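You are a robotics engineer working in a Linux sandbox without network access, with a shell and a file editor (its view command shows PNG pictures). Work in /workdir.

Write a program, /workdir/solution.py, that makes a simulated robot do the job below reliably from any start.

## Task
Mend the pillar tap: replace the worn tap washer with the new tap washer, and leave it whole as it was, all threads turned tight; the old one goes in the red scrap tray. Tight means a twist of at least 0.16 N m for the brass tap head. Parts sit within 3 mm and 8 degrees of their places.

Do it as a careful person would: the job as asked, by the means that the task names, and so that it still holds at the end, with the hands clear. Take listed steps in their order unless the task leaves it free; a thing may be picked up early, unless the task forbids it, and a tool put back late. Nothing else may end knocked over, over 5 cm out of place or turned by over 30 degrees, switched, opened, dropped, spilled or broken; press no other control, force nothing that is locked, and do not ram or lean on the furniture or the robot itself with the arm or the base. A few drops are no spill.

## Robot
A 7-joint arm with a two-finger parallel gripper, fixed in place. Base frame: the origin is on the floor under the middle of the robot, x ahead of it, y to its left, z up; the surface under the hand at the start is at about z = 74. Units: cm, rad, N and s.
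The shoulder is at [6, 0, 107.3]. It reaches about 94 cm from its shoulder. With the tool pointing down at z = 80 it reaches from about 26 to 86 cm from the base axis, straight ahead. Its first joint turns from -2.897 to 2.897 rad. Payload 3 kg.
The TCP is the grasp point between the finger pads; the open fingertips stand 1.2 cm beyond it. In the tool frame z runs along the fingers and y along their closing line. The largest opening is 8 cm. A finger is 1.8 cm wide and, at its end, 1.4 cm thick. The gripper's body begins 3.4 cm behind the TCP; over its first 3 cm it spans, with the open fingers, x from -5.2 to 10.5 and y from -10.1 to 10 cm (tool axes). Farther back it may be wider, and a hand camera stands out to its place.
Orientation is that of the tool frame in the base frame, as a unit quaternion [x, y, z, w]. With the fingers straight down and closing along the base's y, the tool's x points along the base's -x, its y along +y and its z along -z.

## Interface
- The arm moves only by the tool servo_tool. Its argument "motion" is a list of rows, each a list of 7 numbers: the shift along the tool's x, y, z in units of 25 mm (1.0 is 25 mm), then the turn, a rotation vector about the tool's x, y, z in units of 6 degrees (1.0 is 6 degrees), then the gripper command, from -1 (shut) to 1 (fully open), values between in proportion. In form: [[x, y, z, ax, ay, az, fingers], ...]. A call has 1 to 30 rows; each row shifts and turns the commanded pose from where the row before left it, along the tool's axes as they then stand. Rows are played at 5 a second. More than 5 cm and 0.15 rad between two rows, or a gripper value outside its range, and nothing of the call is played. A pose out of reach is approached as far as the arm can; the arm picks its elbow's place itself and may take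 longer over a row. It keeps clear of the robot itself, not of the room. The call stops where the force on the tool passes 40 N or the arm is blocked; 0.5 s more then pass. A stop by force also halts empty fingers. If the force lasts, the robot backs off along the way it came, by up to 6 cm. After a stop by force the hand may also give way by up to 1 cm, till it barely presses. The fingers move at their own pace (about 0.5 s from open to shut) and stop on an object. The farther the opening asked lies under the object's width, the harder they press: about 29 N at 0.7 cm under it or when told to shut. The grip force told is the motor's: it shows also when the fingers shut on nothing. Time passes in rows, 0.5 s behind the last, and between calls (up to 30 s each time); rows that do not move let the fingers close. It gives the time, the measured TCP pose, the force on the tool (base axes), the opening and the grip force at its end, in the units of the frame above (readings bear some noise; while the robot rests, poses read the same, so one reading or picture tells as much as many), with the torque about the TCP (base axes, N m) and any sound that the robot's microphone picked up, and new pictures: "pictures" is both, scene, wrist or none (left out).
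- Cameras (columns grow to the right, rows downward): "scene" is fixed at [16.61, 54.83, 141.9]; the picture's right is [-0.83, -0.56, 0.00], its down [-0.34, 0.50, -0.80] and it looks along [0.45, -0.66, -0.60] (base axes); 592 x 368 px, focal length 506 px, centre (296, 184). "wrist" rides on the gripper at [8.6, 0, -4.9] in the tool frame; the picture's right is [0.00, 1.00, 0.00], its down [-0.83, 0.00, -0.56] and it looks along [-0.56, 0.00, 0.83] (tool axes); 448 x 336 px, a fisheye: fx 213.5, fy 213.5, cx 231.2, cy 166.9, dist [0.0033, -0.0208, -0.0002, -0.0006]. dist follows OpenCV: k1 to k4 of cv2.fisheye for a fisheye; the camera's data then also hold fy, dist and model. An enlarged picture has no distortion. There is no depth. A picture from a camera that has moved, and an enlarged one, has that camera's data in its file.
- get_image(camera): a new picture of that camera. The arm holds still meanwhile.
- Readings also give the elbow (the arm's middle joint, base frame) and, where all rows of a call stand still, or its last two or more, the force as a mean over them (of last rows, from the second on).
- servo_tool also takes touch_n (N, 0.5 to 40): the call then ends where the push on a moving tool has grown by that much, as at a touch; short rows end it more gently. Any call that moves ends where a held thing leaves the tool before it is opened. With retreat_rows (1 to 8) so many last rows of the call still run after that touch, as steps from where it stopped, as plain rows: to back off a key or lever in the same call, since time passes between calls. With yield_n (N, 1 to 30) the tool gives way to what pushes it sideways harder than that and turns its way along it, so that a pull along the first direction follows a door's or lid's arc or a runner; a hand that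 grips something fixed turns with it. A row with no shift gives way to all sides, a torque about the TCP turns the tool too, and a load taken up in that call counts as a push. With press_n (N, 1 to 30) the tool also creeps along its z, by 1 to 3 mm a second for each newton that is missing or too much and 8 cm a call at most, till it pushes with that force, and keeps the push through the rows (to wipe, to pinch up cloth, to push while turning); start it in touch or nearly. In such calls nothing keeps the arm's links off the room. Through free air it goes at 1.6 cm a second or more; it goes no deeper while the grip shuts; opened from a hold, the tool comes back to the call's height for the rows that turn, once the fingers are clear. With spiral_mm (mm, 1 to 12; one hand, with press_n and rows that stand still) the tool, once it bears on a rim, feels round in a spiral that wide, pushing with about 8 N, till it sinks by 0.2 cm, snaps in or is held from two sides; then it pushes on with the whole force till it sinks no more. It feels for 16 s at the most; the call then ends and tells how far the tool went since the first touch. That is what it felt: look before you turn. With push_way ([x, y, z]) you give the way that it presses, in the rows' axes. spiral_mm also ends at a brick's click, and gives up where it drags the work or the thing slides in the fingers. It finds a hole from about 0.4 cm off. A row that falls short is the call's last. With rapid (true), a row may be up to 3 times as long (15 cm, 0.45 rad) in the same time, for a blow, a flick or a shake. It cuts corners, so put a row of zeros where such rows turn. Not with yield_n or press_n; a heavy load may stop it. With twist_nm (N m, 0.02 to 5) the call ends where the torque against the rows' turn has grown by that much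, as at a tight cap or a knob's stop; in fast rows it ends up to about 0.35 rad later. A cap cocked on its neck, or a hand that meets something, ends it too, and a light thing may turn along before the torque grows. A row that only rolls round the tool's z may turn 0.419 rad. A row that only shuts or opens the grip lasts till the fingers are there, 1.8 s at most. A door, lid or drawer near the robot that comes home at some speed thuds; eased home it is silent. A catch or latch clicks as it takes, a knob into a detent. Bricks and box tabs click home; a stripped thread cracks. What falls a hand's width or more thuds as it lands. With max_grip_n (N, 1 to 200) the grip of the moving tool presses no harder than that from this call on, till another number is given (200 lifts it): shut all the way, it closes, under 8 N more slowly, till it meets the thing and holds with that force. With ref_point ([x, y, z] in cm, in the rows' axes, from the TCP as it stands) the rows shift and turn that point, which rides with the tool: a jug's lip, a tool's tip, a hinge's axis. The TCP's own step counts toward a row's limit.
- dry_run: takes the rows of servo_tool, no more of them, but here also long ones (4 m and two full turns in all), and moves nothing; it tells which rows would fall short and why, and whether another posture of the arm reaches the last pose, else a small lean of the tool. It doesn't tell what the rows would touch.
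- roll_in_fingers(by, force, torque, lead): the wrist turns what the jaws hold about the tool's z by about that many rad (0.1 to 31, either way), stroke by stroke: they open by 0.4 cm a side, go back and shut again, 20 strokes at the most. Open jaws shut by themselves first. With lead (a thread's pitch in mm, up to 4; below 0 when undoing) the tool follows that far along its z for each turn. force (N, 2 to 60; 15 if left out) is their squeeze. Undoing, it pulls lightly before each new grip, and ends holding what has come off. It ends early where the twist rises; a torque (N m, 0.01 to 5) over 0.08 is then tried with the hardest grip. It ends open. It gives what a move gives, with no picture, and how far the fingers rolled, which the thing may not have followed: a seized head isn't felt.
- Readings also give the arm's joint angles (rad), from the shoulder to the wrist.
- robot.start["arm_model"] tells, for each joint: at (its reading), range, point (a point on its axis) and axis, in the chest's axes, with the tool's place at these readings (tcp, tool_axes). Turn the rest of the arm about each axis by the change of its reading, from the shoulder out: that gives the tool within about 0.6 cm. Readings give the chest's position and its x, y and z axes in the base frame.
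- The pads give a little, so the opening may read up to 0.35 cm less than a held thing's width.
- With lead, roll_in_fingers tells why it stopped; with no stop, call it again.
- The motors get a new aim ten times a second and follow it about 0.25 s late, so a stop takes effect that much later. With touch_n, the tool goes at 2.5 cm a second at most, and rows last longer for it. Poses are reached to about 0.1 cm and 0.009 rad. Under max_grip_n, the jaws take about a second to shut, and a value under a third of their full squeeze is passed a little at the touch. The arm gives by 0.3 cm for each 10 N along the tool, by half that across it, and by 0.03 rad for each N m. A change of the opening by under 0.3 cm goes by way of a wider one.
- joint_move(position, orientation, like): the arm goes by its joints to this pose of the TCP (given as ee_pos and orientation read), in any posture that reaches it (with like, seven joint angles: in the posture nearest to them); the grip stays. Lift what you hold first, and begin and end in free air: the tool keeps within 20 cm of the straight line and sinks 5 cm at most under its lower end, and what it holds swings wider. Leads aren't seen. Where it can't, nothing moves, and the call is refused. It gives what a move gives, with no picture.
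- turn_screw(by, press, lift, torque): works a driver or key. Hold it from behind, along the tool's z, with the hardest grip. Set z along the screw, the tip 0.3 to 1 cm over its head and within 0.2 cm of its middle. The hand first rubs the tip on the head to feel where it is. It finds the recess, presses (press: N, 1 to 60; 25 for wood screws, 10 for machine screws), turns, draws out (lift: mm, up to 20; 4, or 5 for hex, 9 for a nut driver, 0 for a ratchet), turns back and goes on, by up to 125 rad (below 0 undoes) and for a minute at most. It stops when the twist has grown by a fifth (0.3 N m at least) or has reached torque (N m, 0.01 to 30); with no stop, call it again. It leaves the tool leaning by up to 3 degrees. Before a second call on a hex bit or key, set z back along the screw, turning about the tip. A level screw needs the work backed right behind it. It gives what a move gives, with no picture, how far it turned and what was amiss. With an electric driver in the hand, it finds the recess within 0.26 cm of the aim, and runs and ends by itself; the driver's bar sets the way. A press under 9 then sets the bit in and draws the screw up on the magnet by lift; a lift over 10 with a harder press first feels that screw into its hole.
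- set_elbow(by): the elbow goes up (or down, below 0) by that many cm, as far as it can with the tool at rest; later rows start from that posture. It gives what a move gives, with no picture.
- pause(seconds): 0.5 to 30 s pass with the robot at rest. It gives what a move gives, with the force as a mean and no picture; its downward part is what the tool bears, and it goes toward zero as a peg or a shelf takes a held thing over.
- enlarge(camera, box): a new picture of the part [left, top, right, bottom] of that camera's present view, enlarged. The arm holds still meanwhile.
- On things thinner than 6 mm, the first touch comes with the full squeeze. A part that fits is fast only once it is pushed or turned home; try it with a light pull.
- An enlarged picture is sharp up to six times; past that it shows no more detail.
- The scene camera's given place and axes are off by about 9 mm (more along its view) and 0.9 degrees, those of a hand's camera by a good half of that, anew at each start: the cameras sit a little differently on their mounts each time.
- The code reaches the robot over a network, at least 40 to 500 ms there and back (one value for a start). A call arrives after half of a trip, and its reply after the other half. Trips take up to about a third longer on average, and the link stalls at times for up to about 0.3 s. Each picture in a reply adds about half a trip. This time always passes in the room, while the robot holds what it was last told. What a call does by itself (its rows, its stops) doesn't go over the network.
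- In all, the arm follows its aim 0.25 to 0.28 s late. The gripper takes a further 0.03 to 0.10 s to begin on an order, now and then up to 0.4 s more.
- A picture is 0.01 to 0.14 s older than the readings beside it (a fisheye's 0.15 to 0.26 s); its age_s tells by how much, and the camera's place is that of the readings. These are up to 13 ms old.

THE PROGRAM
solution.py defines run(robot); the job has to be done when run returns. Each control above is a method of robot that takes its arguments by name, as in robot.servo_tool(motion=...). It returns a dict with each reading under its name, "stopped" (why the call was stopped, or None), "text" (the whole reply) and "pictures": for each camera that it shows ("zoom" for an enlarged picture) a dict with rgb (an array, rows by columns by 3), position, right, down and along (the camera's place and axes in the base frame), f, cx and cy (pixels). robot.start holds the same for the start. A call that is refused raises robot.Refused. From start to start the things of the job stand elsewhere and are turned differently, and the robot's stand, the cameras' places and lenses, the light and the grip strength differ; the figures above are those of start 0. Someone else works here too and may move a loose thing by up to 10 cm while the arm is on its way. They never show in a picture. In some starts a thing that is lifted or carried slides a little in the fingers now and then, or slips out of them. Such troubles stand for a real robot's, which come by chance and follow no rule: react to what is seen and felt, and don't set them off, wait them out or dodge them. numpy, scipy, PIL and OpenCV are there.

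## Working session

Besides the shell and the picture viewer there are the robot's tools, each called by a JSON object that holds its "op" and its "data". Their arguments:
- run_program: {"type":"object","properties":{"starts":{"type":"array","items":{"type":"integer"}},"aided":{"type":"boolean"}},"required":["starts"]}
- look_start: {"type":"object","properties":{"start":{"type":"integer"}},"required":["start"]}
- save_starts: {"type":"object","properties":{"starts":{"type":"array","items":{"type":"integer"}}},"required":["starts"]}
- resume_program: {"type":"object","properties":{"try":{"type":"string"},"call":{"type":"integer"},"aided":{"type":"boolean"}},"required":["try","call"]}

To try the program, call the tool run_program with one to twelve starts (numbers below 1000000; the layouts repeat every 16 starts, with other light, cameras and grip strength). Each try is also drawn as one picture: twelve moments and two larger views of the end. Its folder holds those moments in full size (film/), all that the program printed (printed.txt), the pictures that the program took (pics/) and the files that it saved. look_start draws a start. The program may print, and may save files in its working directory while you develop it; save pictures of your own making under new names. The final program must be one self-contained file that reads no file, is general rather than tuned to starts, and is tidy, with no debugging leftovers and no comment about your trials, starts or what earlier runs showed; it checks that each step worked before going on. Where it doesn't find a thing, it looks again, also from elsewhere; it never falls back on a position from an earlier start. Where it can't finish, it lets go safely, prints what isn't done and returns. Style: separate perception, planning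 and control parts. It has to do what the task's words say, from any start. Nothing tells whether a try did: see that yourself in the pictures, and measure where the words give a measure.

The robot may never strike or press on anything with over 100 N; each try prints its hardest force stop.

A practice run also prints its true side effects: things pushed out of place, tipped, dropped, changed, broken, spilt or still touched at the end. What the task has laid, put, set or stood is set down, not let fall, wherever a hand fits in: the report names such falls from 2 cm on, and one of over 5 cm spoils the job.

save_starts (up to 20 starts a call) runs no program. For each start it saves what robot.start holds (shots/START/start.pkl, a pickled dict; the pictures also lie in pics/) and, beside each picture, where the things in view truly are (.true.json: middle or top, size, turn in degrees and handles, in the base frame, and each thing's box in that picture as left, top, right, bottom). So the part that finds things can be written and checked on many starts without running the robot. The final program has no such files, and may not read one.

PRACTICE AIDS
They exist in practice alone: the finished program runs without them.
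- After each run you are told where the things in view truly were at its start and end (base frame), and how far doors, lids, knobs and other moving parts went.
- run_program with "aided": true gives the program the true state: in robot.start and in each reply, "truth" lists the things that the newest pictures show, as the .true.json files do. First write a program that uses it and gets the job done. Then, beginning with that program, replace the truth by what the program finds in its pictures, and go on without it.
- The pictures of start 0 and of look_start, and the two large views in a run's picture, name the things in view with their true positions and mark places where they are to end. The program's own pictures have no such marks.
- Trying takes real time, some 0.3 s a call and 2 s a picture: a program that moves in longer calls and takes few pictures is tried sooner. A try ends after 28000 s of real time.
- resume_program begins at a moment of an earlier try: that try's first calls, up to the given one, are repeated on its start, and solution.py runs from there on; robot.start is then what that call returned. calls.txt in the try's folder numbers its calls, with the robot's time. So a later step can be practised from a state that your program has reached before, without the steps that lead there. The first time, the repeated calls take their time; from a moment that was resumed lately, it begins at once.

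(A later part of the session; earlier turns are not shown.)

```bash
cd /workdir && cat dev/src/1_geometry.py dev/src/2_perception.py
```

```text
"""Mends the pillar tap.

Handle off, head out, worn washer into the scrap tray, new washer in, head screwed
tight, handle on. The file has five parts: geometry, perception, planning, control
and the job. Units are cm, rad, N and N m; places are in the base frame.
"""
import itertools
from dataclasses import dataclass

import cv2
import numpy as np
from scipy.optimize import least_squares
from scipy.spatial.transform import Rotation

# ======================================================================== geometry

DEG = np.pi / 180
UP = np.array([0.0, 0.0, 1.0])
FINGERS_DOWN = np.diag([-1.0, 1.0, -1.0])
WRIST_RANGE = (-105 * DEG, 195 * DEG)   # the tool's yaw, from the line of the arm


def rotation(vector):
    return Rotation.from_rotvec(vector).as_matrix()


def heading(angle):
    return np.array([np.cos(angle), np.sin(angle), 0.0])


def bearing(vector):
    return np.arctan2(vector[1], vector[0])


def wrapped(angle, period=2 * np.pi):
    return (angle + period / 2) % period - period / 2


def at_height(point, z):
    return np.array([point[0], point[1], z])


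def gap(a, b):
    """Level distance between points."""
    return np.linalg.norm((np.asarray(a) - b)[..., :2], axis=-1)


def ring(radius, z=0.0, corners=24):
    angles = np.arange(corners) * 2 * np.pi / corners
    return np.c_[radius * np.cos(angles), radius * np.sin(angles), np.full(corners, z)]


def lathe(*profile, corners=24):
    """The corners of a convex solid turned round z, from (radius, height) pairs."""
    return np.vstack([ring(radius, z, corners) for radius, z in profile])


def lattice(*ranges):
    return np.stack(np.meshgrid(*ranges, indexing="ij"), -1).reshape(-1, len(ranges))


class Pose:
    """A frame: its position, and its axes as columns."""

    def __init__(self, position, axes=np.eye(3)):
        self.position = np.array(position, float)
        self.axes = np.array(axes, float)

    def __matmul__(self, other):
        return Pose(self.place(other.position), self.axes @ other.axes)

    def place(self, points):
        return np.asarray(points) @ self.axes.T + self.position

    def local(self, points):
        return (np.asarray(points) - self.position) @ self.axes

    def inverse(self):
        return Pose(-self.position @ self.axes, self.axes.T)

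    def shifted(self, by):
        return Pose(self.position + by, self.axes)

    def lifted_to(self, z):
        return Pose(at_height(self.position, z), self.axes)

    def turned(self, vector, about=None):
        about = self.position if about is None else about
        turn = rotation(vector)
        return Pose(about + turn @ (self.position - about), turn @ self.axes)

    @property
    def z(self):
        return self.position[2]

    @property
    def yaw(self):
        return bearing(self.axes[:, 0])

    @property
    def tilt(self):
        return np.arccos(np.clip(self.axes[2, 2], -1, 1))


def standing(position, yaw=0.0):
    return Pose(position, rotation(yaw * UP))


def tool_pose(position, yaw, pitch=0.0, roll=0.0):
    """Fingers down, the camera looking along yaw; a positive pitch raises the camera."""
    return Pose(position, Rotation.from_euler("ZYX", [yaw, pitch, roll]).as_matrix() @ FINGERS_DOWN)


def tool_angles(pose):
    """Yaw, pitch and roll of a tool pose, the yaw counted the way the wrist turns."""
    yaw, pitch, roll = Rotation.from_matrix(pose.axes @ FINGERS_DOWN).as_euler("ZYX")
    middle = bearing(pose.position) + np.mean(WRIST_RANGE)
    return np.array([middle + wrapped(yaw - middle), pitch, roll])


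def between(start, goal, pace, turn):
    """Tool poses from start (left out) to goal, at most pace and turn apart."""
    first, last = tool_angles(start), tool_angles(goal)
    shift = goal.position - start.position
    count = int(max(1, np.ceil(np.linalg.norm(shift) / pace), np.ceil(np.linalg.norm(last - first) / turn)))
    return [tool_pose(start.position + share * shift, *(first + share * (last - first)))
            for share in np.arange(1, count + 1) / count]


def solid(box):
    """The corners of a box that is given by its low and its high corner."""
    return lattice(*np.transpose(box))


@dataclass(frozen=True, eq=False)
class Rod:
    """A round piece of a part that the pads can pinch from any side."""
    points: np.ndarray   # places for the pads on its axis
    width: float


@dataclass(frozen=True, eq=False)
class Part:
    """A part of the tap. Its frame is at its foot, with z up its axis and y across its proper grip."""
    name: str
    pieces: tuple        # convex pieces, by their corners
    looks: dict          # colour: the pieces that show in it
    height: float
    seat: float          # height of its foot over the table, in the whole tap
    grip_height: float
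    grip_width: float
    squeeze: float
    rods: tuple
    symmetry: float      # the turn after which it is the same again
    fallen: float        # its tilt when it has fallen over
    steady: float        # let go at less than this tilt, it comes to stand upright
    sole: tuple = ()     # pieces of another colour, which hide the rest from below
    upended: dict = None  # its looks when upside down, if they differ

    @property
    def points(self):
        return np.vstack(self.pieces)

    @property
    def skin(self):
        """Its corners, and points between them."""
        return np.vstack([piece + share * (np.roll(piece, len(piece) // 2, axis=0) - piece)
                          for piece in self.pieces for share in (0, 0.15, 0.3, 0.5)])

    @property
    def middle(self):
        return 0.5 * self.height * UP

    @property
    def size(self):
        return np.linalg.norm(self.points - self.middle, axis=1).max()

    def showing(self, colour, pose):
        return (self.upended if self.upended and pose.tilt > np.pi / 2 else self.looks)[colour]

    def heights(self, pose):
        return pose.place(self.points)[:, 2]


def washer(name, colour):
    rubber = lathe((1.11, 0), (1.11, 0.3))
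    metal = (lathe((1.155, 0.3), (1.155, 0.6)), lathe((0.41, 0.6), (0.41, 3.28), (0.29, 3.4)))
    return Part(name, (rubber, *metal), {colour: metal}, height=3.4, seat=7.2,
                grip_height=3.3, grip_width=0.8, squeeze=20, rods=(Rod(np.outer([2.0, 2.4, 2.8], UP), 0.8),),
                symmetry=15 * DEG, fallen=105 * DEG, steady=22 * DEG, sole=(rubber,))


def tap_head():
    pieces = (lathe((1.2, 0), (1.2, 0.7)), lathe((1.89, 0.7), (1.89, 1.1)),
              lathe((1.74, 1.1), (1.74, 2.72), corners=6), lathe((1.09, 2.72), (1.09, 4.03), (0.81, 4.35)),
              lathe((0.42, 4.35), (0.42, 6.08), (0.3, 6.2)))
    return Part("tap head", pieces, {"brass": pieces}, height=6.2, seat=8.0,
                grip_height=3.15, grip_width=2.98, squeeze=60, rods=(Rod(np.outer([3.75, 4.05, 4.35], UP), 2.15),),
                symmetry=60 * DEG, fallen=103 * DEG, steady=15 * DEG)


def cross_handle():
    def cross(hub, radius, level, reach):
        arm = lathe((radius - 0.11, -reach), (radius, 0.12 - reach), (radius, reach - 0.12), (radius - 0.11, reach),
                    corners=12)[:, [2, 0, 1]]
        return (lathe(*hub), *(standing(level * UP, yaw * DEG).place(arm) for yaw in (45, 135)))

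    # Whichever half of the chrome faces down mirrors the table, so less of it shows than there is.
    crown, cap = [(0.97, 1.69), (0.76, 1.9)], (lathe((CAP_RADIUS, 1.85), (CAP_RADIUS, 1.92)),)
    looks = {"chrome": cross([(0.97, 0.9), *crown], 0.35, 1.33, 2.72), "blue": cap}
    upended = {"chrome": cross([(0.85, 0), (0.97, 0.15), (0.97, 0.6)], 0.35, 0.87, 2.72), "blue": cap}
    arms = tuple(Rod(np.outer([2.1, 2.45, 2.8], heading(yaw * DEG)) + 1.1 * UP, 0.9) for yaw in (45, 135, 225, 315))
    return Part("handle", cross([(0.97, 0), *crown], 0.45, 1.1, 2.8), looks, height=1.9, seat=13.2,
                grip_height=1.6, grip_width=2.98, squeeze=60, rods=arms,
                symmetry=90 * DEG, fallen=180 * DEG, steady=75 * DEG, upended=upended)


CAP_RADIUS = 0.68
WORN = washer("worn washer", "verdigris")
NEW = washer("new washer", "brass")
HEAD = tap_head()
HANDLE = cross_handle()

TABLE_GUESS = 74.0                       # only until the tap has been measured
CAP_TOP = HANDLE.seat + HANDLE.height    # heights over the table
RIM_TOP = 8.9
BOARD_TOP = 1.8
TRAY_FLOOR = 0.4
BOARD_ALONG, BOARD_ACROSS = (-5.5, 9.5), 4.5   # the tap's board, from its axis, along the spout
TAP_BODY = (lathe((2.4, BOARD_TOP), (2.4, 2.3), (1.5, 3.0)), lathe((1.5, 3.0), (2.1, 4.5), (2.1, RIM_TOP)),
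            lattice([2.0, 5.0, 9.3], [-0.9, 0.9], [6.0, 9.7]))
TRAY_SIZE = np.array([10.0, 8.0, 1.8])
THREAD_PITCH = 0.18

# The hand's body, rear block, camera and wrist, as boxes in the tool's frame.
HAND = np.array([[[-3.2, -10.2, -11.0], [3.2, 10.2, -3.4]], [[-5.2, -3.0, -11.0], [-3.2, 3.0, -4.4]],
                 [[3.2, -2.3, -11.0], [8.6, 2.3, -4.3]], [[8.6, -2.3, -11.0], [10.7, 2.3, -5.8]],
                 [[-5.5, -5.5, -16.0], [5.5, 5.5, -11.0]], [[-8.0, -8.0, -28.0], [8.0, 8.0, -16.0]]])


def finger_boxes(widest, narrowest=None):
    """The fingers at one opening, or the room that they sweep between two."""
    inner, outer = (widest if narrowest is None else narrowest) / 2, widest / 2
    boxes = np.array([[[-0.9, inner, -1.2], [0.9, outer + 1.4, 1.2]], [[-1.1, inner, -3.4], [1.1, outer + 2.6, -1.2]]])
    return np.vstack([boxes, np.sort(boxes * [1, -1, 1], axis=1)])


# ====================================================================== perception

# Colours are told by log(red / green) and log(blue / green), taken from those of the
# table, which removes the brightness and the camera's colour cast.
COLOURS = {
    "table": lambda r, b: np.hypot(r, b) < 0.045,
    "brass": lambda r, b: (b < -0.2) & (r > 0.05) & (r < -1.1 * b),
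    "verdigris": lambda r, b: (r < -0.1) & (b < 0.04) | (r < 0.1) & (abs(b + 0.12) < 0.06),
    "wood": lambda r, b: (r > 0.2) & (r < 0.46) & (b > -0.17) & (b < 0.05),
    "red": lambda r, b: (r > 0.48) & (b > -0.2),
    "blue": lambda r, b: (b - r > 0.33) & (b > 0.2),
    "chrome": lambda r, b: (r + b > 0.09) & (r < 0.2) & (b > 0),
}


def hues(rgb):
    logs = np.log(cv2.GaussianBlur(np.asarray(rgb, np.float32), (0, 0), 0.8) + 3)
    return logs[..., [0, 2]] - logs[..., [1]]


def table_hue(rgb):
    """The greenest of the hues that cover much of a picture."""
    hue = hues(rgb)[np.asarray(rgb)[..., 1] > 35]
    counts, edges, _ = np.histogram2d(*hue.T, bins=50, range=[[-0.6, 0.4]] * 2)
    counts = cv2.boxFilter(counts, -1, (3, 3), normalize=False)
    peaks = (counts == cv2.dilate(counts, np.ones((5, 5)))) & (counts >= min(counts.max(), 0.04 * len(hue)))
    peak = min((edges[index] + 0.01 for index in np.argwhere(peaks)), key=sum)
    return np.median(hue[np.linalg.norm(hue - peak, axis=1) < 0.04], axis=0)


class Camera:
    """A lens at a pose; the frame's axes are the picture's right, its down and the view."""

    def __init__(self, picture, pose):
        self.pose = pose
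        self.focal = picture["f"]
        self.centre = np.array([picture["cx"], picture["cy"]])
        self.fisheye = picture.get("dist")

    def bent(self, angle):
        return angle * (1 + sum(k * angle ** (2 * i + 2) for i, k in enumerate(self.fisheye)))

    def project(self, points):
        local = self.pose.local(points)
        if self.fisheye is None:
            return self.centre + self.focal * local[..., :2] / np.maximum(local[..., 2:], 1e-3)
        off = np.maximum(np.linalg.norm(local[..., :2], axis=-1, keepdims=True), 1e-9)
        angle = np.minimum(np.arctan2(off, local[..., 2:]), 1.5)
        return self.centre + self.focal * self.bent(angle) * local[..., :2] / off

    def rays(self, pixels):
        flat = (np.asarray(pixels, float) - self.centre) / self.focal
        off = np.maximum(np.linalg.norm(flat, axis=-1, keepdims=True), 1e-9)
        if self.fisheye is None:
            angle = np.arctan(off)
        else:
            angles = np.linspace(0, 1.5, 300)
            angle = np.interp(off, self.bent(angles), angles)
        return np.concatenate([flat / off * np.sin(angle), np.cos(angle)], -1) @ self.pose.axes.T

    def on_level(self, pixels, z):
        rays = self.rays(pixels)
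        return self.pose.position + rays * (z - self.pose.z) / np.minimum(rays[..., 2:], -0.02)

    def scale(self, point):
        """Pixels for each cm at a point."""
        return self.focal / np.linalg.norm(point - self.pose.position, axis=-1)


def told_pose(picture):
    return Pose(picture["position"], np.array([picture["right"], picture["down"], picture["along"]]).T)


class View(Camera):
    """A picture with its camera."""

    def __init__(self, picture, table, mount):
        self.told = told_pose(picture)
        super().__init__(picture, self.told @ mount)
        self.hue = hues(picture["rgb"]) - table
        self.lit = np.asarray(picture["rgb"]).max(axis=2) > 22
        self.hand = np.zeros_like(self.lit)

    def mark_hand(self, tool, opening):
        palm = [lattice([-3.2, 3.2], [side, side + 2], [-3.4, -6.0]) for side in range(-10, 10, 2)]
        self.hand = self.draw([*palm, *map(solid, finger_boxes(opening))], tool)

    def heeded(self, blind):
        """The pixels that show neither the hand nor these pieces."""
        return ~grown(self.hand | self.draw(blind, Pose([0, 0, 0])), 2)

    def remount(self, mount):
        self.pose = self.told @ mount

    def mask(self, colour):
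        return COLOURS[colour](self.hue[..., 0], self.hue[..., 1]) & self.lit

    def marked(self, mask, points, outside=False):
        """For each point, whether a mask of this picture is set there."""
        column, row = np.round(self.project(points)).astype(int).T
        height, width = mask.shape
        inside = (column >= 0) & (column < width) & (row >= 0) & (row < height)
        return np.where(inside, mask[row.clip(0, height - 1), column.clip(0, width - 1)], outside)

    def shows(self, colour, points):
        return self.marked(self.mask(colour), points)

    def blobs(self, colour, least=4):
        """Middle and area in pixels of each patch of a colour."""
        _, _, stats, middles = cv2.connectedComponentsWithStats(self.mask(colour).astype(np.uint8))
        return [(middle, area) for middle, area in zip(middles[1:], stats[1:, 4]) if area >= least]

    def hulls(self, pieces, pose):
        pixels = (self.project(pose.place(piece)) for piece in pieces)
        return [points[cv2.convexHull(points.astype(np.float32), returnPoints=False)[:, 0]] for points in pixels]

    def outside(self, pieces, pose, pixels):
        """How many pixels each of these lies outside the pieces' outline."""
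        distances = [np.full(len(pixels), np.inf)]
        for hull in self.hulls(pieces, pose):
            sides = np.roll(hull, -1, axis=0) - hull
            normals = sides[:, ::-1] * [1, -1] / np.maximum(np.hypot(*sides.T), 1e-9)[:, None]
            distances.append((pixels @ normals.T - (hull * normals).sum(1)).max(1))
        return np.min(distances, axis=0)

    def draw(self, pieces, pose):
        canvas = np.zeros(self.lit.shape, np.uint8)
        for hull in self.hulls(pieces, pose):
            cv2.fillConvexPoly(canvas, np.round(16 * hull.clip(-1e4, 1e4)).astype(np.int32), 1, shift=4)
        return canvas > 0


def grown(mask, pixels):
    return cv2.distanceTransform((~mask).astype(np.uint8), cv2.DIST_L2, 3) <= pixels


def crossing(views, pixels):
    """The point nearest to one ray of each view, and the farthest that a ray passes it."""
    rays = [view.rays(pixel) for view, pixel in zip(views, pixels)]
    across = [np.eye(3) - np.outer(ray, ray) for ray in rays]
    point = np.linalg.lstsq(sum(across), sum(a @ v.pose.position for a, v in zip(across, views)), rcond=None)[0]
    return point, max(np.linalg.norm(a @ (point - v.pose.position)) for a, v in zip(across, views))


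# ---- the tap

def guess_tap(views):
    """Places for the blue cap, the likeliest first: brass over a board that lies on the table."""
    guesses = []
    for view in views:
        for pixel, area in view.blobs("brass"):
            head = view.on_level(pixel, TABLE_GUESS + HEAD.seat + 2)
            foot = at_height(head, TABLE_GUESS)
            score = (min(1.0, area / view.scale(head) ** 2 / 5)
                     * view.shows("wood", foot + ring(3.3, BOARD_TOP)).mean()
                     * view.shows("table", foot + ring(7.5)).mean())
            if score > 0.01 and 20 < gap(foot, 0) < 100:
                guesses.append((score, foot + CAP_TOP * UP))
    return [cap for _, cap in sorted(guesses, key=lambda guess: -guess[0])]


def find_cap(views):
    """The blue cap, where two views agree on it and show the brass head under it."""
    found = []
    for pair in itertools.combinations(views, 2):
        for blobs in itertools.product(*(view.blobs("blue", 8) for view in pair)):
            cap, miss = crossing(pair, [pixel for pixel, _ in blobs])
            head = cap + ring(1.2, HEAD.seat + 1.5 - CAP_TOP)
            if miss < 1.5 and all(0.4 < area / view.scale(cap) ** 2 < 2.4 and view.shows("brass", head).mean() > 0.25
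                                  for view, (_, area) in zip(pair, blobs)):
                found.append(cap)
    if not found:
        return None
    return max(found, key=lambda cap: sum(np.linalg.norm(cap - other) < 2 for other in found))


def cap_pixel(view, cap):
    """Where a close view shows the middle of the cap, or None if it doesn't show all of it."""
    contours, _ = cv2.findContours(view.mask("blue").astype(np.uint8), cv2.RETR_EXTERNAL, cv2.CHAIN_APPROX_NONE)
    for contour in sorted(contours, key=len, reverse=True):
        if len(contour) < 40:
            break
        rim = view.on_level(contour[:, 0], cap[2])[:, :2]
        middle = np.linalg.lstsq(np.c_[2 * rim, np.ones(len(rim))], (rim ** 2).sum(1), rcond=None)[0][:2]
        radii = np.linalg.norm(rim - middle, axis=1)
        if abs(radii.mean() - CAP_RADIUS) < 0.15 and radii.std() < 0.035:
            return view.project(at_height(middle, cap[2]))
    return None


def calibrate(sightings, cap):
    """The hand camera's mount, the cap's place and the misfit in cm, from (view, cap pixel) pairs."""
    def mount(x):
        return Pose(x[:3], rotation(x[3:6]))

    def misses(x):
        seen = [(view.told @ mount(x)).local(x[6:]) for view, _ in sightings]
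        return np.concatenate([point[:2] - point[2] * (pixel - view.centre) / view.focal
                               for point, (view, pixel) in zip(seen, sightings)])

    best = least_squares(lambda x: np.r_[misses(x) / 0.02, x[:3] / 0.6, x[3:6] / 0.01],
                         np.r_[np.zeros(6), cap], x_scale=[1, 1, 1, 0.05, 0.05, 0.05, 1, 1, 1]).x
    return mount(best), best[6:], np.abs(misses(best)).max()


def find_spout(views, foot):
    """The way that the spout points, which is the way that the board reaches from the tap."""
    board = lattice(np.arange(BOARD_ALONG[0] + 0.3, BOARD_ALONG[1], 0.6),
                    np.arange(0.3 - BOARD_ACROSS, BOARD_ACROSS, 0.6), [BOARD_TOP])
    angles = np.arange(0, 360, 2) * DEG
    points = np.vstack([standing(foot, angle).place(board) for angle in angles])
    votes = sum(view.shows("wood", points).astype(int) - view.shows("table", points) for view in views)
    return angles[votes.reshape(len(angles), -1).sum(1).argmax()]


def find_tray(view, table):
    """The scrap tray's pose on the table, or None if the view doesn't show all of it."""
    contours, _ = cv2.findContours(view.mask("red").astype(np.uint8), cv2.RETR_EXTERNAL, cv2.CHAIN_APPROX_NONE)
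    for contour in sorted(contours, key=len, reverse=True)[:4]:
        rim = view.on_level(contour[:, 0], table + 0.8 * TRAY_SIZE[2])[:, :2]
        middle, sides, angle = cv2.minAreaRect(rim.astype(np.float32))
        if np.abs(sorted(sides, reverse=True) - TRAY_SIZE[:2]).max() < 1.3:
            return standing(at_height(middle, table), (angle + 90 * (sides[0] < sides[1])) * DEG)
    return None


def bare_table(views, points):
    """For each point on the table, whether any view shows it bare."""
    return np.any([view.shows("table", points) for view in views], axis=0)


# ---- the parts

FAIR_MATCH, GOOD_MATCH = 0.68, 0.8
FREE = np.array([0.6, 0.6, 0.6, 0.2, 0.2, 0.3])
COARSE, FINE = (0.4, 0.1, 0.03), (0.08, 0.03)    # the misses, in cm, past which an edge point counts less


class Outlines:
    """What some views show of a part near a place, to which its pose is fitted."""

    def __init__(self, part, views, near, reach, colours=None, blind=()):
        self.part = part
        self.masks, self.edges = [], []
        for view in views:
            heeded = view.heeded(blind)
            sight = np.zeros(view.lit.shape, np.uint8)
            cv2.circle(sight, view.project(near).round().astype(int).tolist(), int(reach * view.scale(near)), 1, -1)
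            inner = (sight > 0) & ~grown(~heeded, 2)
            inner[:2] = inner[-2:] = inner[:, :2] = inner[:, -2:] = False
            for colour in colours or part.looks:
                mask = cv2.morphologyEx(view.mask(colour).astype(np.uint8), cv2.MORPH_CLOSE, np.ones((5, 5)))
                mask = cv2.morphologyEx(mask, cv2.MORPH_OPEN, np.ones((3, 3)))
                contours, _ = cv2.findContours(mask, cv2.RETR_LIST, cv2.CHAIN_APPROX_NONE)
                edge = np.vstack([np.zeros((0, 2), int)] + [c[:, 0] for c in contours if len(c) > 30])
                edge = edge[inner[edge[:, 1], edge[:, 0]]]
                self.masks.append((view, colour, (mask > 0) & heeded, heeded))
                if len(edge):
                    self.edges.append((view, colour, edge[::1 + len(edge) // 200].astype(float)))

    def screens(self, view, pose):
        return self.part.sole if pose.local(view.pose.position)[2] < 0 else ()

    def draw(self, view, colour, pose):
        return view.draw(self.part.showing(colour, pose), pose) & ~view.draw(self.screens(view, pose), pose)

    def misses(self, pose):
        """How far each edge point lies outside the part's outline, in cm."""
        return np.concatenate([np.zeros(0)] + [
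            np.maximum(view.outside(self.part.showing(colour, pose), pose, edge),
                       -view.outside(self.screens(view, pose), pose, edge)) / view.scale(pose.position) for view, colour, edge in self.edges])

    def fit(self, seed, leeway, frame=np.eye(3), softness=COARSE):
        """The best pose near seed; leeway is the doubt about its shift and turn along the frame's axes."""
        middle = seed.place(self.part.middle)

        def pose(x):
            return seed.turned(frame @ (x * leeway)[3:], middle).shifted(frame @ (x * leeway)[:3])

        x = np.zeros(6)
        for soft in softness:
            def costs(x):
                misses = self.misses(pose(x))
                return np.r_[np.sign(misses) * np.sqrt(np.log1p((misses / soft) ** 2)), x]
            x = least_squares(costs, x, max_nfev=15, xtol=1e-3, ftol=1e-3).x
        return pose(x)

    def scan(self, seed):
        """Slides the part level from a seed to where it covers its colours best; the score and that pose."""
        steps = np.arange(-55, 56) * 0.125
        shifts = lattice(steps, steps, [0]).reshape(len(steps), len(steps), 3)
        scores = np.where(gap(shifts, 0) < 3.0, 0.0, -np.inf)
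        for view, colour, mask, heeded in self.masks:
            if colour != "blue":
                pixels = view.project(seed.place(self.part.middle) + shifts).astype(np.float32)
                seen, drawn = (cv2.remap(image.astype(np.float32), pixels, None, cv2.INTER_NEAREST)
                               for image in ((mask - 0.5) * heeded, self.draw(view, colour, seed)))
                pattern = 2 * drawn - grown(drawn > 0, 3)
                scores += cv2.filter2D(seen, -1, pattern / max(1, np.abs(pattern).sum()), borderType=cv2.BORDER_CONSTANT)
        return scores.max(), seed.shifted(shifts.reshape(-1, 3)[scores.argmax()])

    def match(self, pose):
        """How well the part at this pose overlaps its colours in the worst view, from 0 to 1."""
        overlaps = []
        for view, colour, mask, heeded in self.masks:
            eye = pose.local(view.pose.position)
            capped = "blue" in self.part.looks and eye[2] > 0.3 * np.linalg.norm(eye)
            drawn = self.draw(view, colour, pose) & heeded
            near = mask & grown(drawn, 0.5 * view.scale(pose.position))
            if colour == "blue" and not capped:
                overlaps.append(1 - (drawn & mask).sum() / max(1, drawn.sum()))
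            elif colour != "blue" and capped:      # the cap vouches for it, whatever grey lies behind
                overlaps.append(np.sqrt((drawn & mask).sum() / max(1, drawn.sum())))
            else:
                overlaps.append((drawn & mask).sum() / max(1, (drawn | near).sum()))
        return min(overlaps)


def likely_places(part, view, z, allowed, blind):
    """Allowed places on a level where the part's colour gathers, the likeliest first."""
    mask = view.mask(next(iter(part.looks))) & view.heeded(blind)
    mask = cv2.morphologyEx(mask.astype(np.uint8), cv2.MORPH_OPEN, np.ones((2, 2)))
    places = view.on_level(np.argwhere(mask)[:, ::-1], z)
    places = places[allowed(places)]
    found = []
    while len(places) and len(found) < 8:
        some = places[::1 + len(places) // 300]
        areas = (gap(some[:, None], places) < part.size) @ view.scale(places) ** -2.0
        if areas.max() < 1.5:
            break
        found.append(places[gap(places, some[areas.argmax()]) < part.size + 1].mean(0))
        places = places[gap(places, found[-1]) > part.size + 1]
    return found


def resting_poses(part, place):
    """The part over a place, upright and fallen, in all its turns."""
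    for tilt in (0, part.fallen):
        for yaw in np.arange(0, (part.symmetry if abs(np.sin(tilt)) < 0.1 else 2 * np.pi) - 0.01, 15 * DEG):
            axes = rotation(yaw * UP) @ rotation([0, tilt, 0])
            pose = Pose(place - axes @ part.middle, axes)
            yield pose.shifted((place[2] - part.heights(pose).min()) * UP)


def track_pose(part, views, expected, blind):
    """The part's pose near the one that is expected, or None."""
    outlines = Outlines(part, views, expected.place(part.middle), part.size + 0.7, blind=blind)
    leeway = FREE * [1, 1, 1, 0.03, 0.03, 1] if part.sole else FREE    # a stem's tip tells little of a tilt
    pose = max((outlines.fit(expected, leeway, softness=softness) for softness in (FINE, COARSE)), key=outlines.match)
    return pose if outlines.match(pose) > GOOD_MATCH else None


def search_pose(part, views, places, blind):
    """The pose of a part that rests near one of these places in any way, or None."""
    outlines = Outlines(part, views, places[0] + UP, part.size + 4, blind=blind)
    scans = [outlines.scan(seed) for place in places for seed in resting_poses(part, place)]
    best, pose = FAIR_MATCH, None
    for _, seed in sorted(scans, key=lambda scan: -scan[0])[:4]:
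        outlines = Outlines(part, views, seed.place(part.middle), part.size + 0.7, blind=blind)
        for softness in (FINE, COARSE):
            fitted = outlines.fit(seed, FREE, softness=softness)
            best, pose = max((best, pose), (outlines.match(fitted), fitted), key=lambda pair: pair[0])
    return pose


def handle_on_tap(views, cap):
    """The pose of the handle under a cap whose place is known."""
    foot = cap - HANDLE.height * UP
    outlines = Outlines(HANDLE, views, foot + HANDLE.middle, HANDLE.size + 0.5, ["chrome"])
    return min((standing(foot, yaw) for yaw in np.arange(0, HANDLE.symmetry, DEG)),
               key=lambda pose: np.log1p((outlines.misses(pose) / 0.05) ** 2).sum())


def estimate_grip(part, view, tool, grip):
    """The pose of a held part in the tool's frame. It can only slide and swing between the pads."""
    expected = tool @ grip
    outlines = Outlines(part, [view], expected.place(part.middle), part.size + 2, list(part.looks)[-1:])
    slid = max((outlines.fit(expected.shifted(-drop * UP), np.array([0.002, 0.002, 0.5, 1e-4, 1e-4, 1e-4]), softness=FINE)
                for drop in (0, 0.5, 1, 1.5)), key=outlines.match)
    if outlines.match(slid) > 0.85:
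        return tool.inverse() @ slid
    seeds = [slid.turned(swing * tool.axes[:, 1], tool.position) for swing in np.arange(-90, 91, 15) * DEG]
    swung = max((outlines.fit(seed, np.array([0.05, 0.01, 0.5, 1e-3, 0.2, 1e-3]), tool.axes) for seed in seeds),
                key=outlines.match)
    if outlines.match(swung) > max(GOOD_MATCH, outlines.match(slid) + 0.08):
        return tool.inverse() @ swung
    return tool.inverse() @ slid if outlines.match(slid) > FAIR_MATCH else grip
```

```bash
cd /workdir && cat dev/src/3_planning.py dev/src/4_control.py
```

```text
# ======================================================================== planning

REACH = (33.0, 83.0)
LOOK_HEIGHT = 13.0       # of the tool over the table
HIGH = 32.0              # clear of the leaflets


def open_width(width):
    return min(8.0, width + 1.4)


def box_distance(boxes, points):
    if not len(points):
        return np.inf
    outside = np.maximum(np.maximum(boxes[:, :1] - points, points - boxes[:, 1:]), 0)
    return np.sqrt((outside ** 2).sum(2).min())


def lowest_corner(boxes, tool):
    up = tool.axes[2]
    return tool.z + np.minimum(boxes[:, 0] * up, boxes[:, 1] * up).sum(1).min()


def within_reach(point, limit=REACH[1]):
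    radius = gap(point, 0)
    return at_height(point * np.clip(radius, REACH[0], limit) / radius, point[2])


def wrist_allows(tool):
    way = bearing(tool.position)
    return WRIST_RANGE[0] <= tool_angles(tool)[0] - way <= WRIST_RANGE[1] and tool.axes[:, 2] @ heading(way) < 0.45


def survey_poses(point, table):
    """High poses from which the hand's camera sees the table round a point."""
    way = bearing(point)
    return [tool_pose(within_reach(at_height(point - back * heading(way), table + HIGH), 76), way + turn * DEG)
            for back, turn in ((16, 0), (3, -80), (3, 80))]


def calibration_poses(cap):
    """Poses that show the cap from near and far, from all sides and in all parts of the picture."""
    way = bearing(cap)
    stations = [(0, 0, 13, 80, 0, 0), (0, 0, 3, 160, 0, 0), (0, 0, 3, 80, 0, 0), (3, 5, 8, 40, 0, 0),
                (0, 0, 5, 0, 0, 20), (0, 0, 5, 0, -20, 0), (-3, 0, 7, 0, 18, 0), (0, 0, 5, -40, 0, -20),
                (0, 0, 3, -80, 0, 0), (0, 0, 2, 0, 0, 0)]
    return [tool_pose(standing(cap, way + yaw * DEG).place([ahead, left, up]), way + yaw * DEG, pitch * DEG, roll * DEG)
            for ahead, left, up, yaw, pitch, roll in stations]


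def screwed(pose, angle):
    """A pose on the tap's axis, carried along the thread; a positive angle undoes."""
    return pose.turned(angle * UP).shifted(THREAD_PITCH * angle / (2 * np.pi) * UP)


def nearest_turn(part, pose, yaw):
    """The same pose of an upright part, with the one of its like turns that is nearest to a yaw."""
    return pose @ standing([0, 0, 0], part.symmetry * np.round(wrapped(yaw - pose.yaw) / part.symmetry))


def tool_at(part, pose):
    """The tool at a part's proper grip, its yaw being the part's."""
    return pose @ tool_pose(part.grip_height * UP, 0)


def best_first(options):
    return [option for _, option in sorted(options, key=lambda pair: -pair[0])]


def best_pitch(part, grip):
    """How far from steady a held part can be put on a table (under 1: it stands), and the tool's pitch for that."""
    options = [(9.0, 0.0)]
    for pitch in np.arange(-50, 81, 2.5) * DEG:
        tool = tool_pose([0, 0, 0], 0, pitch)
        held = tool @ grip
        ground = part.heights(held).min()
        if lowest_corner(HAND, tool) > ground + 0.5 and lowest_corner(finger_boxes(2.0), tool) > ground - 0.2:
            fault = held.tilt / part.steady if held.tilt < part.steady else 2 + abs(held.tilt - part.fallen)
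            options.append((fault, pitch))
    return min(options)


@dataclass
class Grasp:
    tool: Pose
    width: float
    squeeze: float


class Bench:
    """What stands where on the table, and the room that this leaves the hand."""

    def __init__(self, tap, views):
        self.tap = tap                    # at the table under its axis, x along the spout
        self.table = tap.z
        self.tray = None
        self.parts = {part: standing(tap.position + part.seat * UP) for part in (WORN, HEAD, HANDLE)}
        for view in views:
            self.tray = find_tray(view, self.table) or self.tray
        self.spares = [at_height(place, self.table) for view in views
                       for place in likely_places(NEW, view, self.table + 1, self.near_tap, self.screens(NEW))
                       if view.shows("table", place - UP + ring(3.0)).mean() > 0.6]
        if self.spares:
            self.parts[NEW] = standing(max(self.spares, key=lambda place: (gap(self.spares, place) < 2).sum()))
        self.map_clutter(views)

    def map_clutter(self, views):
        """Takes whatever else covers the table to rise steeply behind its near edge, as a leaflet does."""
        cells = np.array([self.tap.position + ring(radius, corners=240) for radius in np.arange(1.0, 55.0)])
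        flat = cells.reshape(-1, 3)
        known = self.over_board(flat, 1.5) | self.over_tray(flat, 2.0)
        if NEW in self.parts:
            known |= gap(flat, self.parts[NEW].position) < 3
        self.covered = ~(bare_table(views, flat) | known).reshape(cells.shape[:2])
        depth = np.zeros(self.covered.shape)
        for index in range(1, len(depth)):
            depth[index] = (depth[index - 1] + 1) * self.covered[index]
        self.clutter = (cells + np.minimum(1.9 * depth - 1, 27)[..., None] * UP)[self.covered]

    def near_tap(self, points):
        return gap(points, self.tap.position) < 35

    def is_open(self, points):
        """For each point, whether no stranger stood there at first."""
        rings, spokes = self.covered.shape
        offset = (points - self.tap.position).T
        radius = np.hypot(*offset[:2]).round().astype(int)
        spoke = np.round(bearing(offset) * spokes / (2 * np.pi)).astype(int) % spokes
        fringed = cv2.dilate(self.covered.astype(np.uint8), np.ones((3, 3))) > 0
        free = ~fringed[np.clip(radius - 1, 0, rings - 1), spoke] & (radius < rings)
        return np.any([free] + [gap(points, spare) < 2.5 for spare in self.spares], axis=0)

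    def over_board(self, points, margin=0.0):
        along, across, _ = self.tap.local(points).T
        return (along > BOARD_ALONG[0] - margin) & (along < BOARD_ALONG[1] + margin) & (abs(across) < BOARD_ACROSS + margin)

    def over_tray(self, points, margin=0.0):
        if self.tray is None:
            return np.zeros(np.shape(points)[:-1], bool)
        return (np.abs(self.tray.local(points))[..., :2] < TRAY_SIZE[:2] / 2 + margin).all(-1)

    def in_tap(self, point):
        return gap(point, self.tap.position) < 3 and point[2] > self.table + 6.5

    def on_tap(self, part, pose):
        return self.in_tap(pose.place(part.middle))

    def grounds(self, part, point):
        """The places at or under a point on which a part may rest."""
        if self.in_tap(point):
            return [self.tap.position + (part.seat + rise) * UP for rise in (0, 0.8, 1.7)]
        heights = [TRAY_FLOOR if self.over_tray(point) else 0] + [BOARD_TOP] * int(self.over_board(point, 2.0))
        return [at_height(point, self.table + height) for height in heights]

    def screens(self, part, point=None):
        """Convex pieces that may hide a part or be taken for it. In the tap, the wall mirrors the washers."""
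        if point is not None and self.in_tap(point):
            return [self.tap.place(lathe((1.45, WORN.seat), (1.45, RIM_TOP)))] if part.sole else []
        others = [pose.place(piece) for other, pose in self.parts.items() if other is not part for piece in other.pieces]
        return [self.tap.place(piece) for piece in TAP_BODY] + others

    def obstacles(self, without=None):
        column = lathe(*[(2.1, z) for z in np.linspace(BOARD_TOP, RIM_TOP, 8)], corners=12)
        spout = lattice(np.arange(3.0, 9.5), [-0.9, 0, 0.9], [6.0, 7.5, 8.7])
        bend = lattice(np.arange(5.0, 9.5), [-0.6, 0.6], [9.7])
        board = lattice(np.arange(BOARD_ALONG[0], BOARD_ALONG[1] + 0.1), np.arange(-BOARD_ACROSS, BOARD_ACROSS + 0.1),
                        [BOARD_TOP])
        points = [self.clutter, self.tap.place(np.vstack([column, spout, bend, board]))]
        points += [pose.place(part.points) for part, pose in self.parts.items() if part is not without]
        if self.tray is not None:
            top = lattice(np.linspace(-0.5, 0.5, 21), np.linspace(-0.5, 0.5, 17), [0.5, 1.0])
            points.append(self.tray.place(top[np.abs(top[:, :2]).max(1) > 0.49] * TRAY_SIZE))
        return np.vstack(points)

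    def room(self, tool, boxes, obstacles):
        """The least distance from some boxes that ride with the tool to the table and the obstacles."""
        near = obstacles[gap(obstacles, tool.position) < 26]
        return min(box_distance(boxes, tool.local(near)), lowest_corner(boxes, tool) - self.table)

    def ease(self, tool, opening, obstacles):
        """How freely the hand comes down to a pose; None where it doesn't fit."""
        way_in = [tool.shifted(rise * UP) for rise in (0, 2, 5, 9)]
        if not wrist_allows(tool) or lowest_corner(HAND, tool) < self.table + 0.25:
            return None
        near = obstacles[gap(obstacles, tool.position) < 30]
        points = np.vstack([pose.local(near) for pose in way_in])
        body, fingers = box_distance(HAND, points), box_distance(finger_boxes(opening), points)
        if body < 0.3 or fingers < 0.1:
            return None
        yaw, pitch, _ = tool_angles(tool)
        turn = yaw - bearing(tool.position)     # a leaning hand is easiest across the line of the arm
        strain = 0.15 * abs(turn - 20 * DEG) + abs(pitch) * (0.5 + abs(turn - 90 * DEG))
        return min(body, 3.0) + 2 * min(fingers, 1.0) - strain

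    def route(self, start, goal, opening, load=None):
        """Up, across and down, with the hand and its load (points in the tool's frame) clear of all."""
        boxes = np.vstack([HAND, finger_boxes(opening)])
        if load is not None:
            boxes = np.vstack([boxes, [[load.min(0), load.max(0)]]])
        obstacles = self.obstacles()
        z = max(start.z, goal.z)
        while z < self.table + HIGH:
            across = between(start.lifted_to(z), goal.lifted_to(z), 2.0, 0.2)
            at_ends = min(self.room(end.lifted_to(z), boxes, obstacles) for end in (start, goal))
            if min(self.room(pose, boxes, obstacles) for pose in across) > np.clip(at_ends - 0.3, 0.5, 1.5):
                break
            z += 1.5
        return [start.lifted_to(z), goal.lifted_to(z), goal]

    def viewpoints(self, point):
        """Two poses with room for the hand that show a point from different sides, nothing in between."""
        obstacles = self.obstacles()
        screens = obstacles[(gap(obstacles, point) < 15) & (obstacles[:, 2] > point[2] + 1.5)]
        boxes = np.vstack([HAND, finger_boxes(8.0, 0.0)])
        options = []
        for turn in np.arange(-90, 181, 30) * DEG:
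            yaw = bearing(point) + turn
            tool = tool_pose(within_reach(at_height(point - 2 * heading(yaw), max(self.table + LOOK_HEIGHT, point[2] + 4.5))), yaw)
            while tool.z < self.table + HIGH and self.room(tool, boxes, obstacles) < 1.2:
                tool = tool.shifted(2 * UP)
            sight = point + np.linspace(0.1, 0.9, 12)[:, None] * (tool.place([8.6, 0, -4.9]) - point)
            view = np.linalg.norm(screens[:, None] - sight, axis=2).min(initial=3.5)
            options.append((view - 0.1 * tool.z - 0.2 * abs(turn - 20 * DEG), turn, tool))
        pairs = [pair for pair in itertools.combinations(options, 2) if 80 * DEG < pair[1][1] - pair[0][1] < 160 * DEG]
        return [tool for _, _, tool in max(pairs, key=lambda pair: pair[0][0] + pair[1][0])]

    def free_spots(self, near):
        """Places to put a part down, the nearest first, well away from everything else."""
        obstacles = self.obstacles()
        spots = self.tap.position + lattice(np.arange(-36, 37, 2.0), np.arange(-36, 37, 2.0), [0])
        spots = spots[(gap(spots, 0) > REACH[0] + 4) & (gap(spots, 0) < REACH[1] - 5)]
        space = np.array([gap(obstacles, spot).min() for spot in spots])
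        costs = gap(spots, near) + 5 * np.maximum(11 - space, 0)
        return spots[np.argsort(costs)][space[np.argsort(costs)] > 5]

    def grasps(self, part, pose, goal=None):
        """The proper grips of an upright part, the best first. The wrist must also suit the part's goal."""
        obstacles = self.obstacles(part)
        options = []
        for spin in np.arange(0, 2 * np.pi - 0.01, part.symmetry):
            turn = standing([0, 0, 0], spin)
            tool = tool_at(part, pose @ turn)
            ease = self.ease(tool, open_width(part.grip_width), obstacles) if pose.tilt < 15 * DEG else None
            if ease is not None and (goal is None or wrist_allows(tool_at(part, goal @ turn))):
                options.append((ease, Grasp(tool, part.grip_width, part.squeeze)))
        return best_first(options)

    def pinches(self, part, pose):
        """Other grips, for a part that has fallen or stands in a corner; first those that let it be stood up."""
        obstacles = self.obstacles(part)
        skin = pose.place(part.skin)
        options = []
        for rod in part.rods:
            points = pose.place(rod.points)
            along = points[-1] - points[0]
            step = np.pi if gap(along, 0) > 0.3 * np.linalg.norm(along) else 30 * DEG
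            fingers = finger_boxes(open_width(rod.width), rod.width + 0.4)
            for point, yaw, pitch in itertools.product(points, bearing(along) + np.arange(0, 2 * np.pi - 0.01, step),
                                                       np.array([-34, -25, -15, 0, 15, 30, 40, 50]) * DEG):
                tool = tool_pose(point, yaw, pitch)
                tool = tool.shifted(max(0, skin[:, 2].min() + 0.15 - lowest_corner(fingers, tool)) * UP)
                if box_distance(np.vstack([HAND, fingers]), tool.local(skin)) < 0.12:
                    continue
                ease = self.ease(tool, open_width(rod.width), obstacles)
                if ease is not None:
                    fault, _ = best_pitch(part, tool.inverse() @ pose)
                    options.append((ease - 5 * min(fault, 2) - 0.3 * gap(point, points[0]), Grasp(tool, rod.width, part.squeeze)))
        return best_first(options)

    def set_downs(self, part, grip, width, spot):
        """Tool poses that stand a held part on a spot, the best first.

        A part that can't be stood from this grip is laid across the line of the arm, where the next grip can.
        """
        obstacles = self.obstacles()
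        fault, pitch = best_pitch(part, grip)
        options = []
        for turn in (np.arange(-90, 181, 15) if fault < 1 else np.array([75, 90, 105])) * DEG:
            tool = tool_pose(spot, bearing(spot) + turn, pitch)
            held = tool @ grip
            tool = tool.shifted(at_height(spot - held.place(part.middle), spot[2] - part.heights(held).min()))
            ease = self.ease(tool, open_width(width), obstacles)
            if ease is not None:
                options.append((ease, tool))
        return best_first(options)


# ========================================================================= control

class Mishap(Exception):
    """Something went wrong that another try may put right."""


class Arm:
    """Moves the hand by rows of servo_tool, and keeps track of the pose that it was told."""

    def __init__(self, robot):
        self.robot = robot
        self.reading = robot.start
        self.aim = self.pose
        self.fingers = 1.0
        self.holding = 0.0       # the width of what is held

    @property
    def pose(self):
        return Pose(self.reading["ee_pos"], Rotation.from_quat(self.reading["orientation"]).as_matrix())

    @property
    def width(self):
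        return self.reading["width"]

    def rows(self, poses):
        rows = []
        for before, after in zip([self.aim] + poses, poses):
            step = before.inverse() @ after
            turn = Rotation.from_matrix(step.axes).as_rotvec()
            rows.append(np.r_[step.position / 2.5, turn / (6 * DEG), self.fingers].tolist())
        return rows

    def play(self, poses, **options):
        """One call. Returns why it was stopped, if it was."""
        self.reading = self.robot.servo_tool(motion=self.rows(poses), **options)
        stop = self.reading["stopped"] or ""
        self.aim = self.pose if stop or "press_n" in options else poses[-1]
        self.check_hold()
        return stop

    def rest(self, seconds=0.5):
        self.reading = self.robot.pause(seconds=seconds)
        self.check_hold()

    def check_hold(self):
        if not self.holding:
            return
        if self.width < 0.3 or "left the tool" in (self.reading["stopped"] or ""):
            self.holding = 0.0
            raise Mishap("the part slipped out of the fingers")
        if abs(self.width - self.holding) > 0.25:
            self.holding = self.width
            raise Mishap("the part slid in the fingers")

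    def move(self, goal, pace=4.0, turn=0.13, **guards):
        """Goes to a pose. Returns False where one of the guards (touch_n, twist_nm) ended the move."""
        poses = between(self.aim, goal, pace, turn)
        while poses:
            stop = self.play(poses[:30], **guards)
            if stop and guards and "left the tool" not in stop:
                return False
            if stop and "left the tool" not in stop:
                raise Mishap(f"the arm was held up ({stop})")
            poses = between(self.aim, goal, pace, turn) if stop else poses[30:]
        return True

    def reaches(self, route):
        poses = [pose for start, goal in zip([self.aim] + route, route) for pose in between(start, goal, 30, 1.0)]
        return "short" not in self.robot.dry_run(motion=self.rows(poses))["text"]

    def settle(self, goal):
        """Creeps to a pose in free air, and takes up what the joints' friction leaves over."""
        self.move(goal, pace=0.5)
        for _ in range(3):
            miss = goal.position - self.pose.position
            twist = Rotation.from_matrix(goal.axes @ self.pose.axes.T).as_rotvec()
            if np.linalg.norm(miss) < 0.07 and np.linalg.norm(twist) < 0.012:
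                break
            self.aim = goal.shifted(-0.6 * miss).turned(-0.6 * twist)
            self.move(goal)

    def press(self, force, seconds=5, **options):
        """Pushes along the fingers, giving way to the side."""
        self.play([self.aim] * int(5 * seconds), press_n=force, **(options or {"yield_n": 1}))

    def open(self, width):
        self.fingers = float(np.clip(width / 4 - 1, -1, 1))
        self.holding = 0.0
        self.play([self.aim])

    def close(self, squeeze):
        self.fingers = -1.0
        self.play([self.aim] * 3, max_grip_n=squeeze)
        self.holding = self.width if self.width > 0.3 else 0.0


class Eyes:
    """Takes pictures and hands them out as views."""

    def __init__(self, robot, arm):
        self.robot, self.arm = robot, arm
        self.lens = robot.start["pictures"]["wrist"]
        self.on_tool = arm.pose.inverse() @ told_pose(self.lens)
        self.hues = {name: table_hue(picture["rgb"]) for name, picture in robot.start["pictures"].items()}
        self.mounts = {name: Pose([0, 0, 0]) for name in self.hues}

    def view(self, picture, camera):
        view = View(picture, self.hues[camera], self.mounts[camera])
        if camera == "wrist":
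            view.mark_hand(self.arm.pose, self.arm.width)
        return view

    def overview(self, camera="wrist"):
        return self.view(self.robot.get_image(camera=camera)["pictures"][camera], camera)

    def close_up(self, point, radius):
        self.arm.rest()
        camera = Camera(self.lens, self.arm.pose @ self.on_tool @ self.mounts["wrist"])
        size = np.array(np.shape(self.lens["rgb"])[1::-1]) - 1
        half = np.clip(radius * camera.scale(point), 37, size[1] / 2 - 1)
        middle = np.clip(camera.project(point), half, size - half)
        box = np.r_[middle - half, middle + half].round().astype(int).tolist()
        return self.view(self.robot.enlarge(camera="wrist", box=box)["pictures"]["zoom"], "wrist")
```

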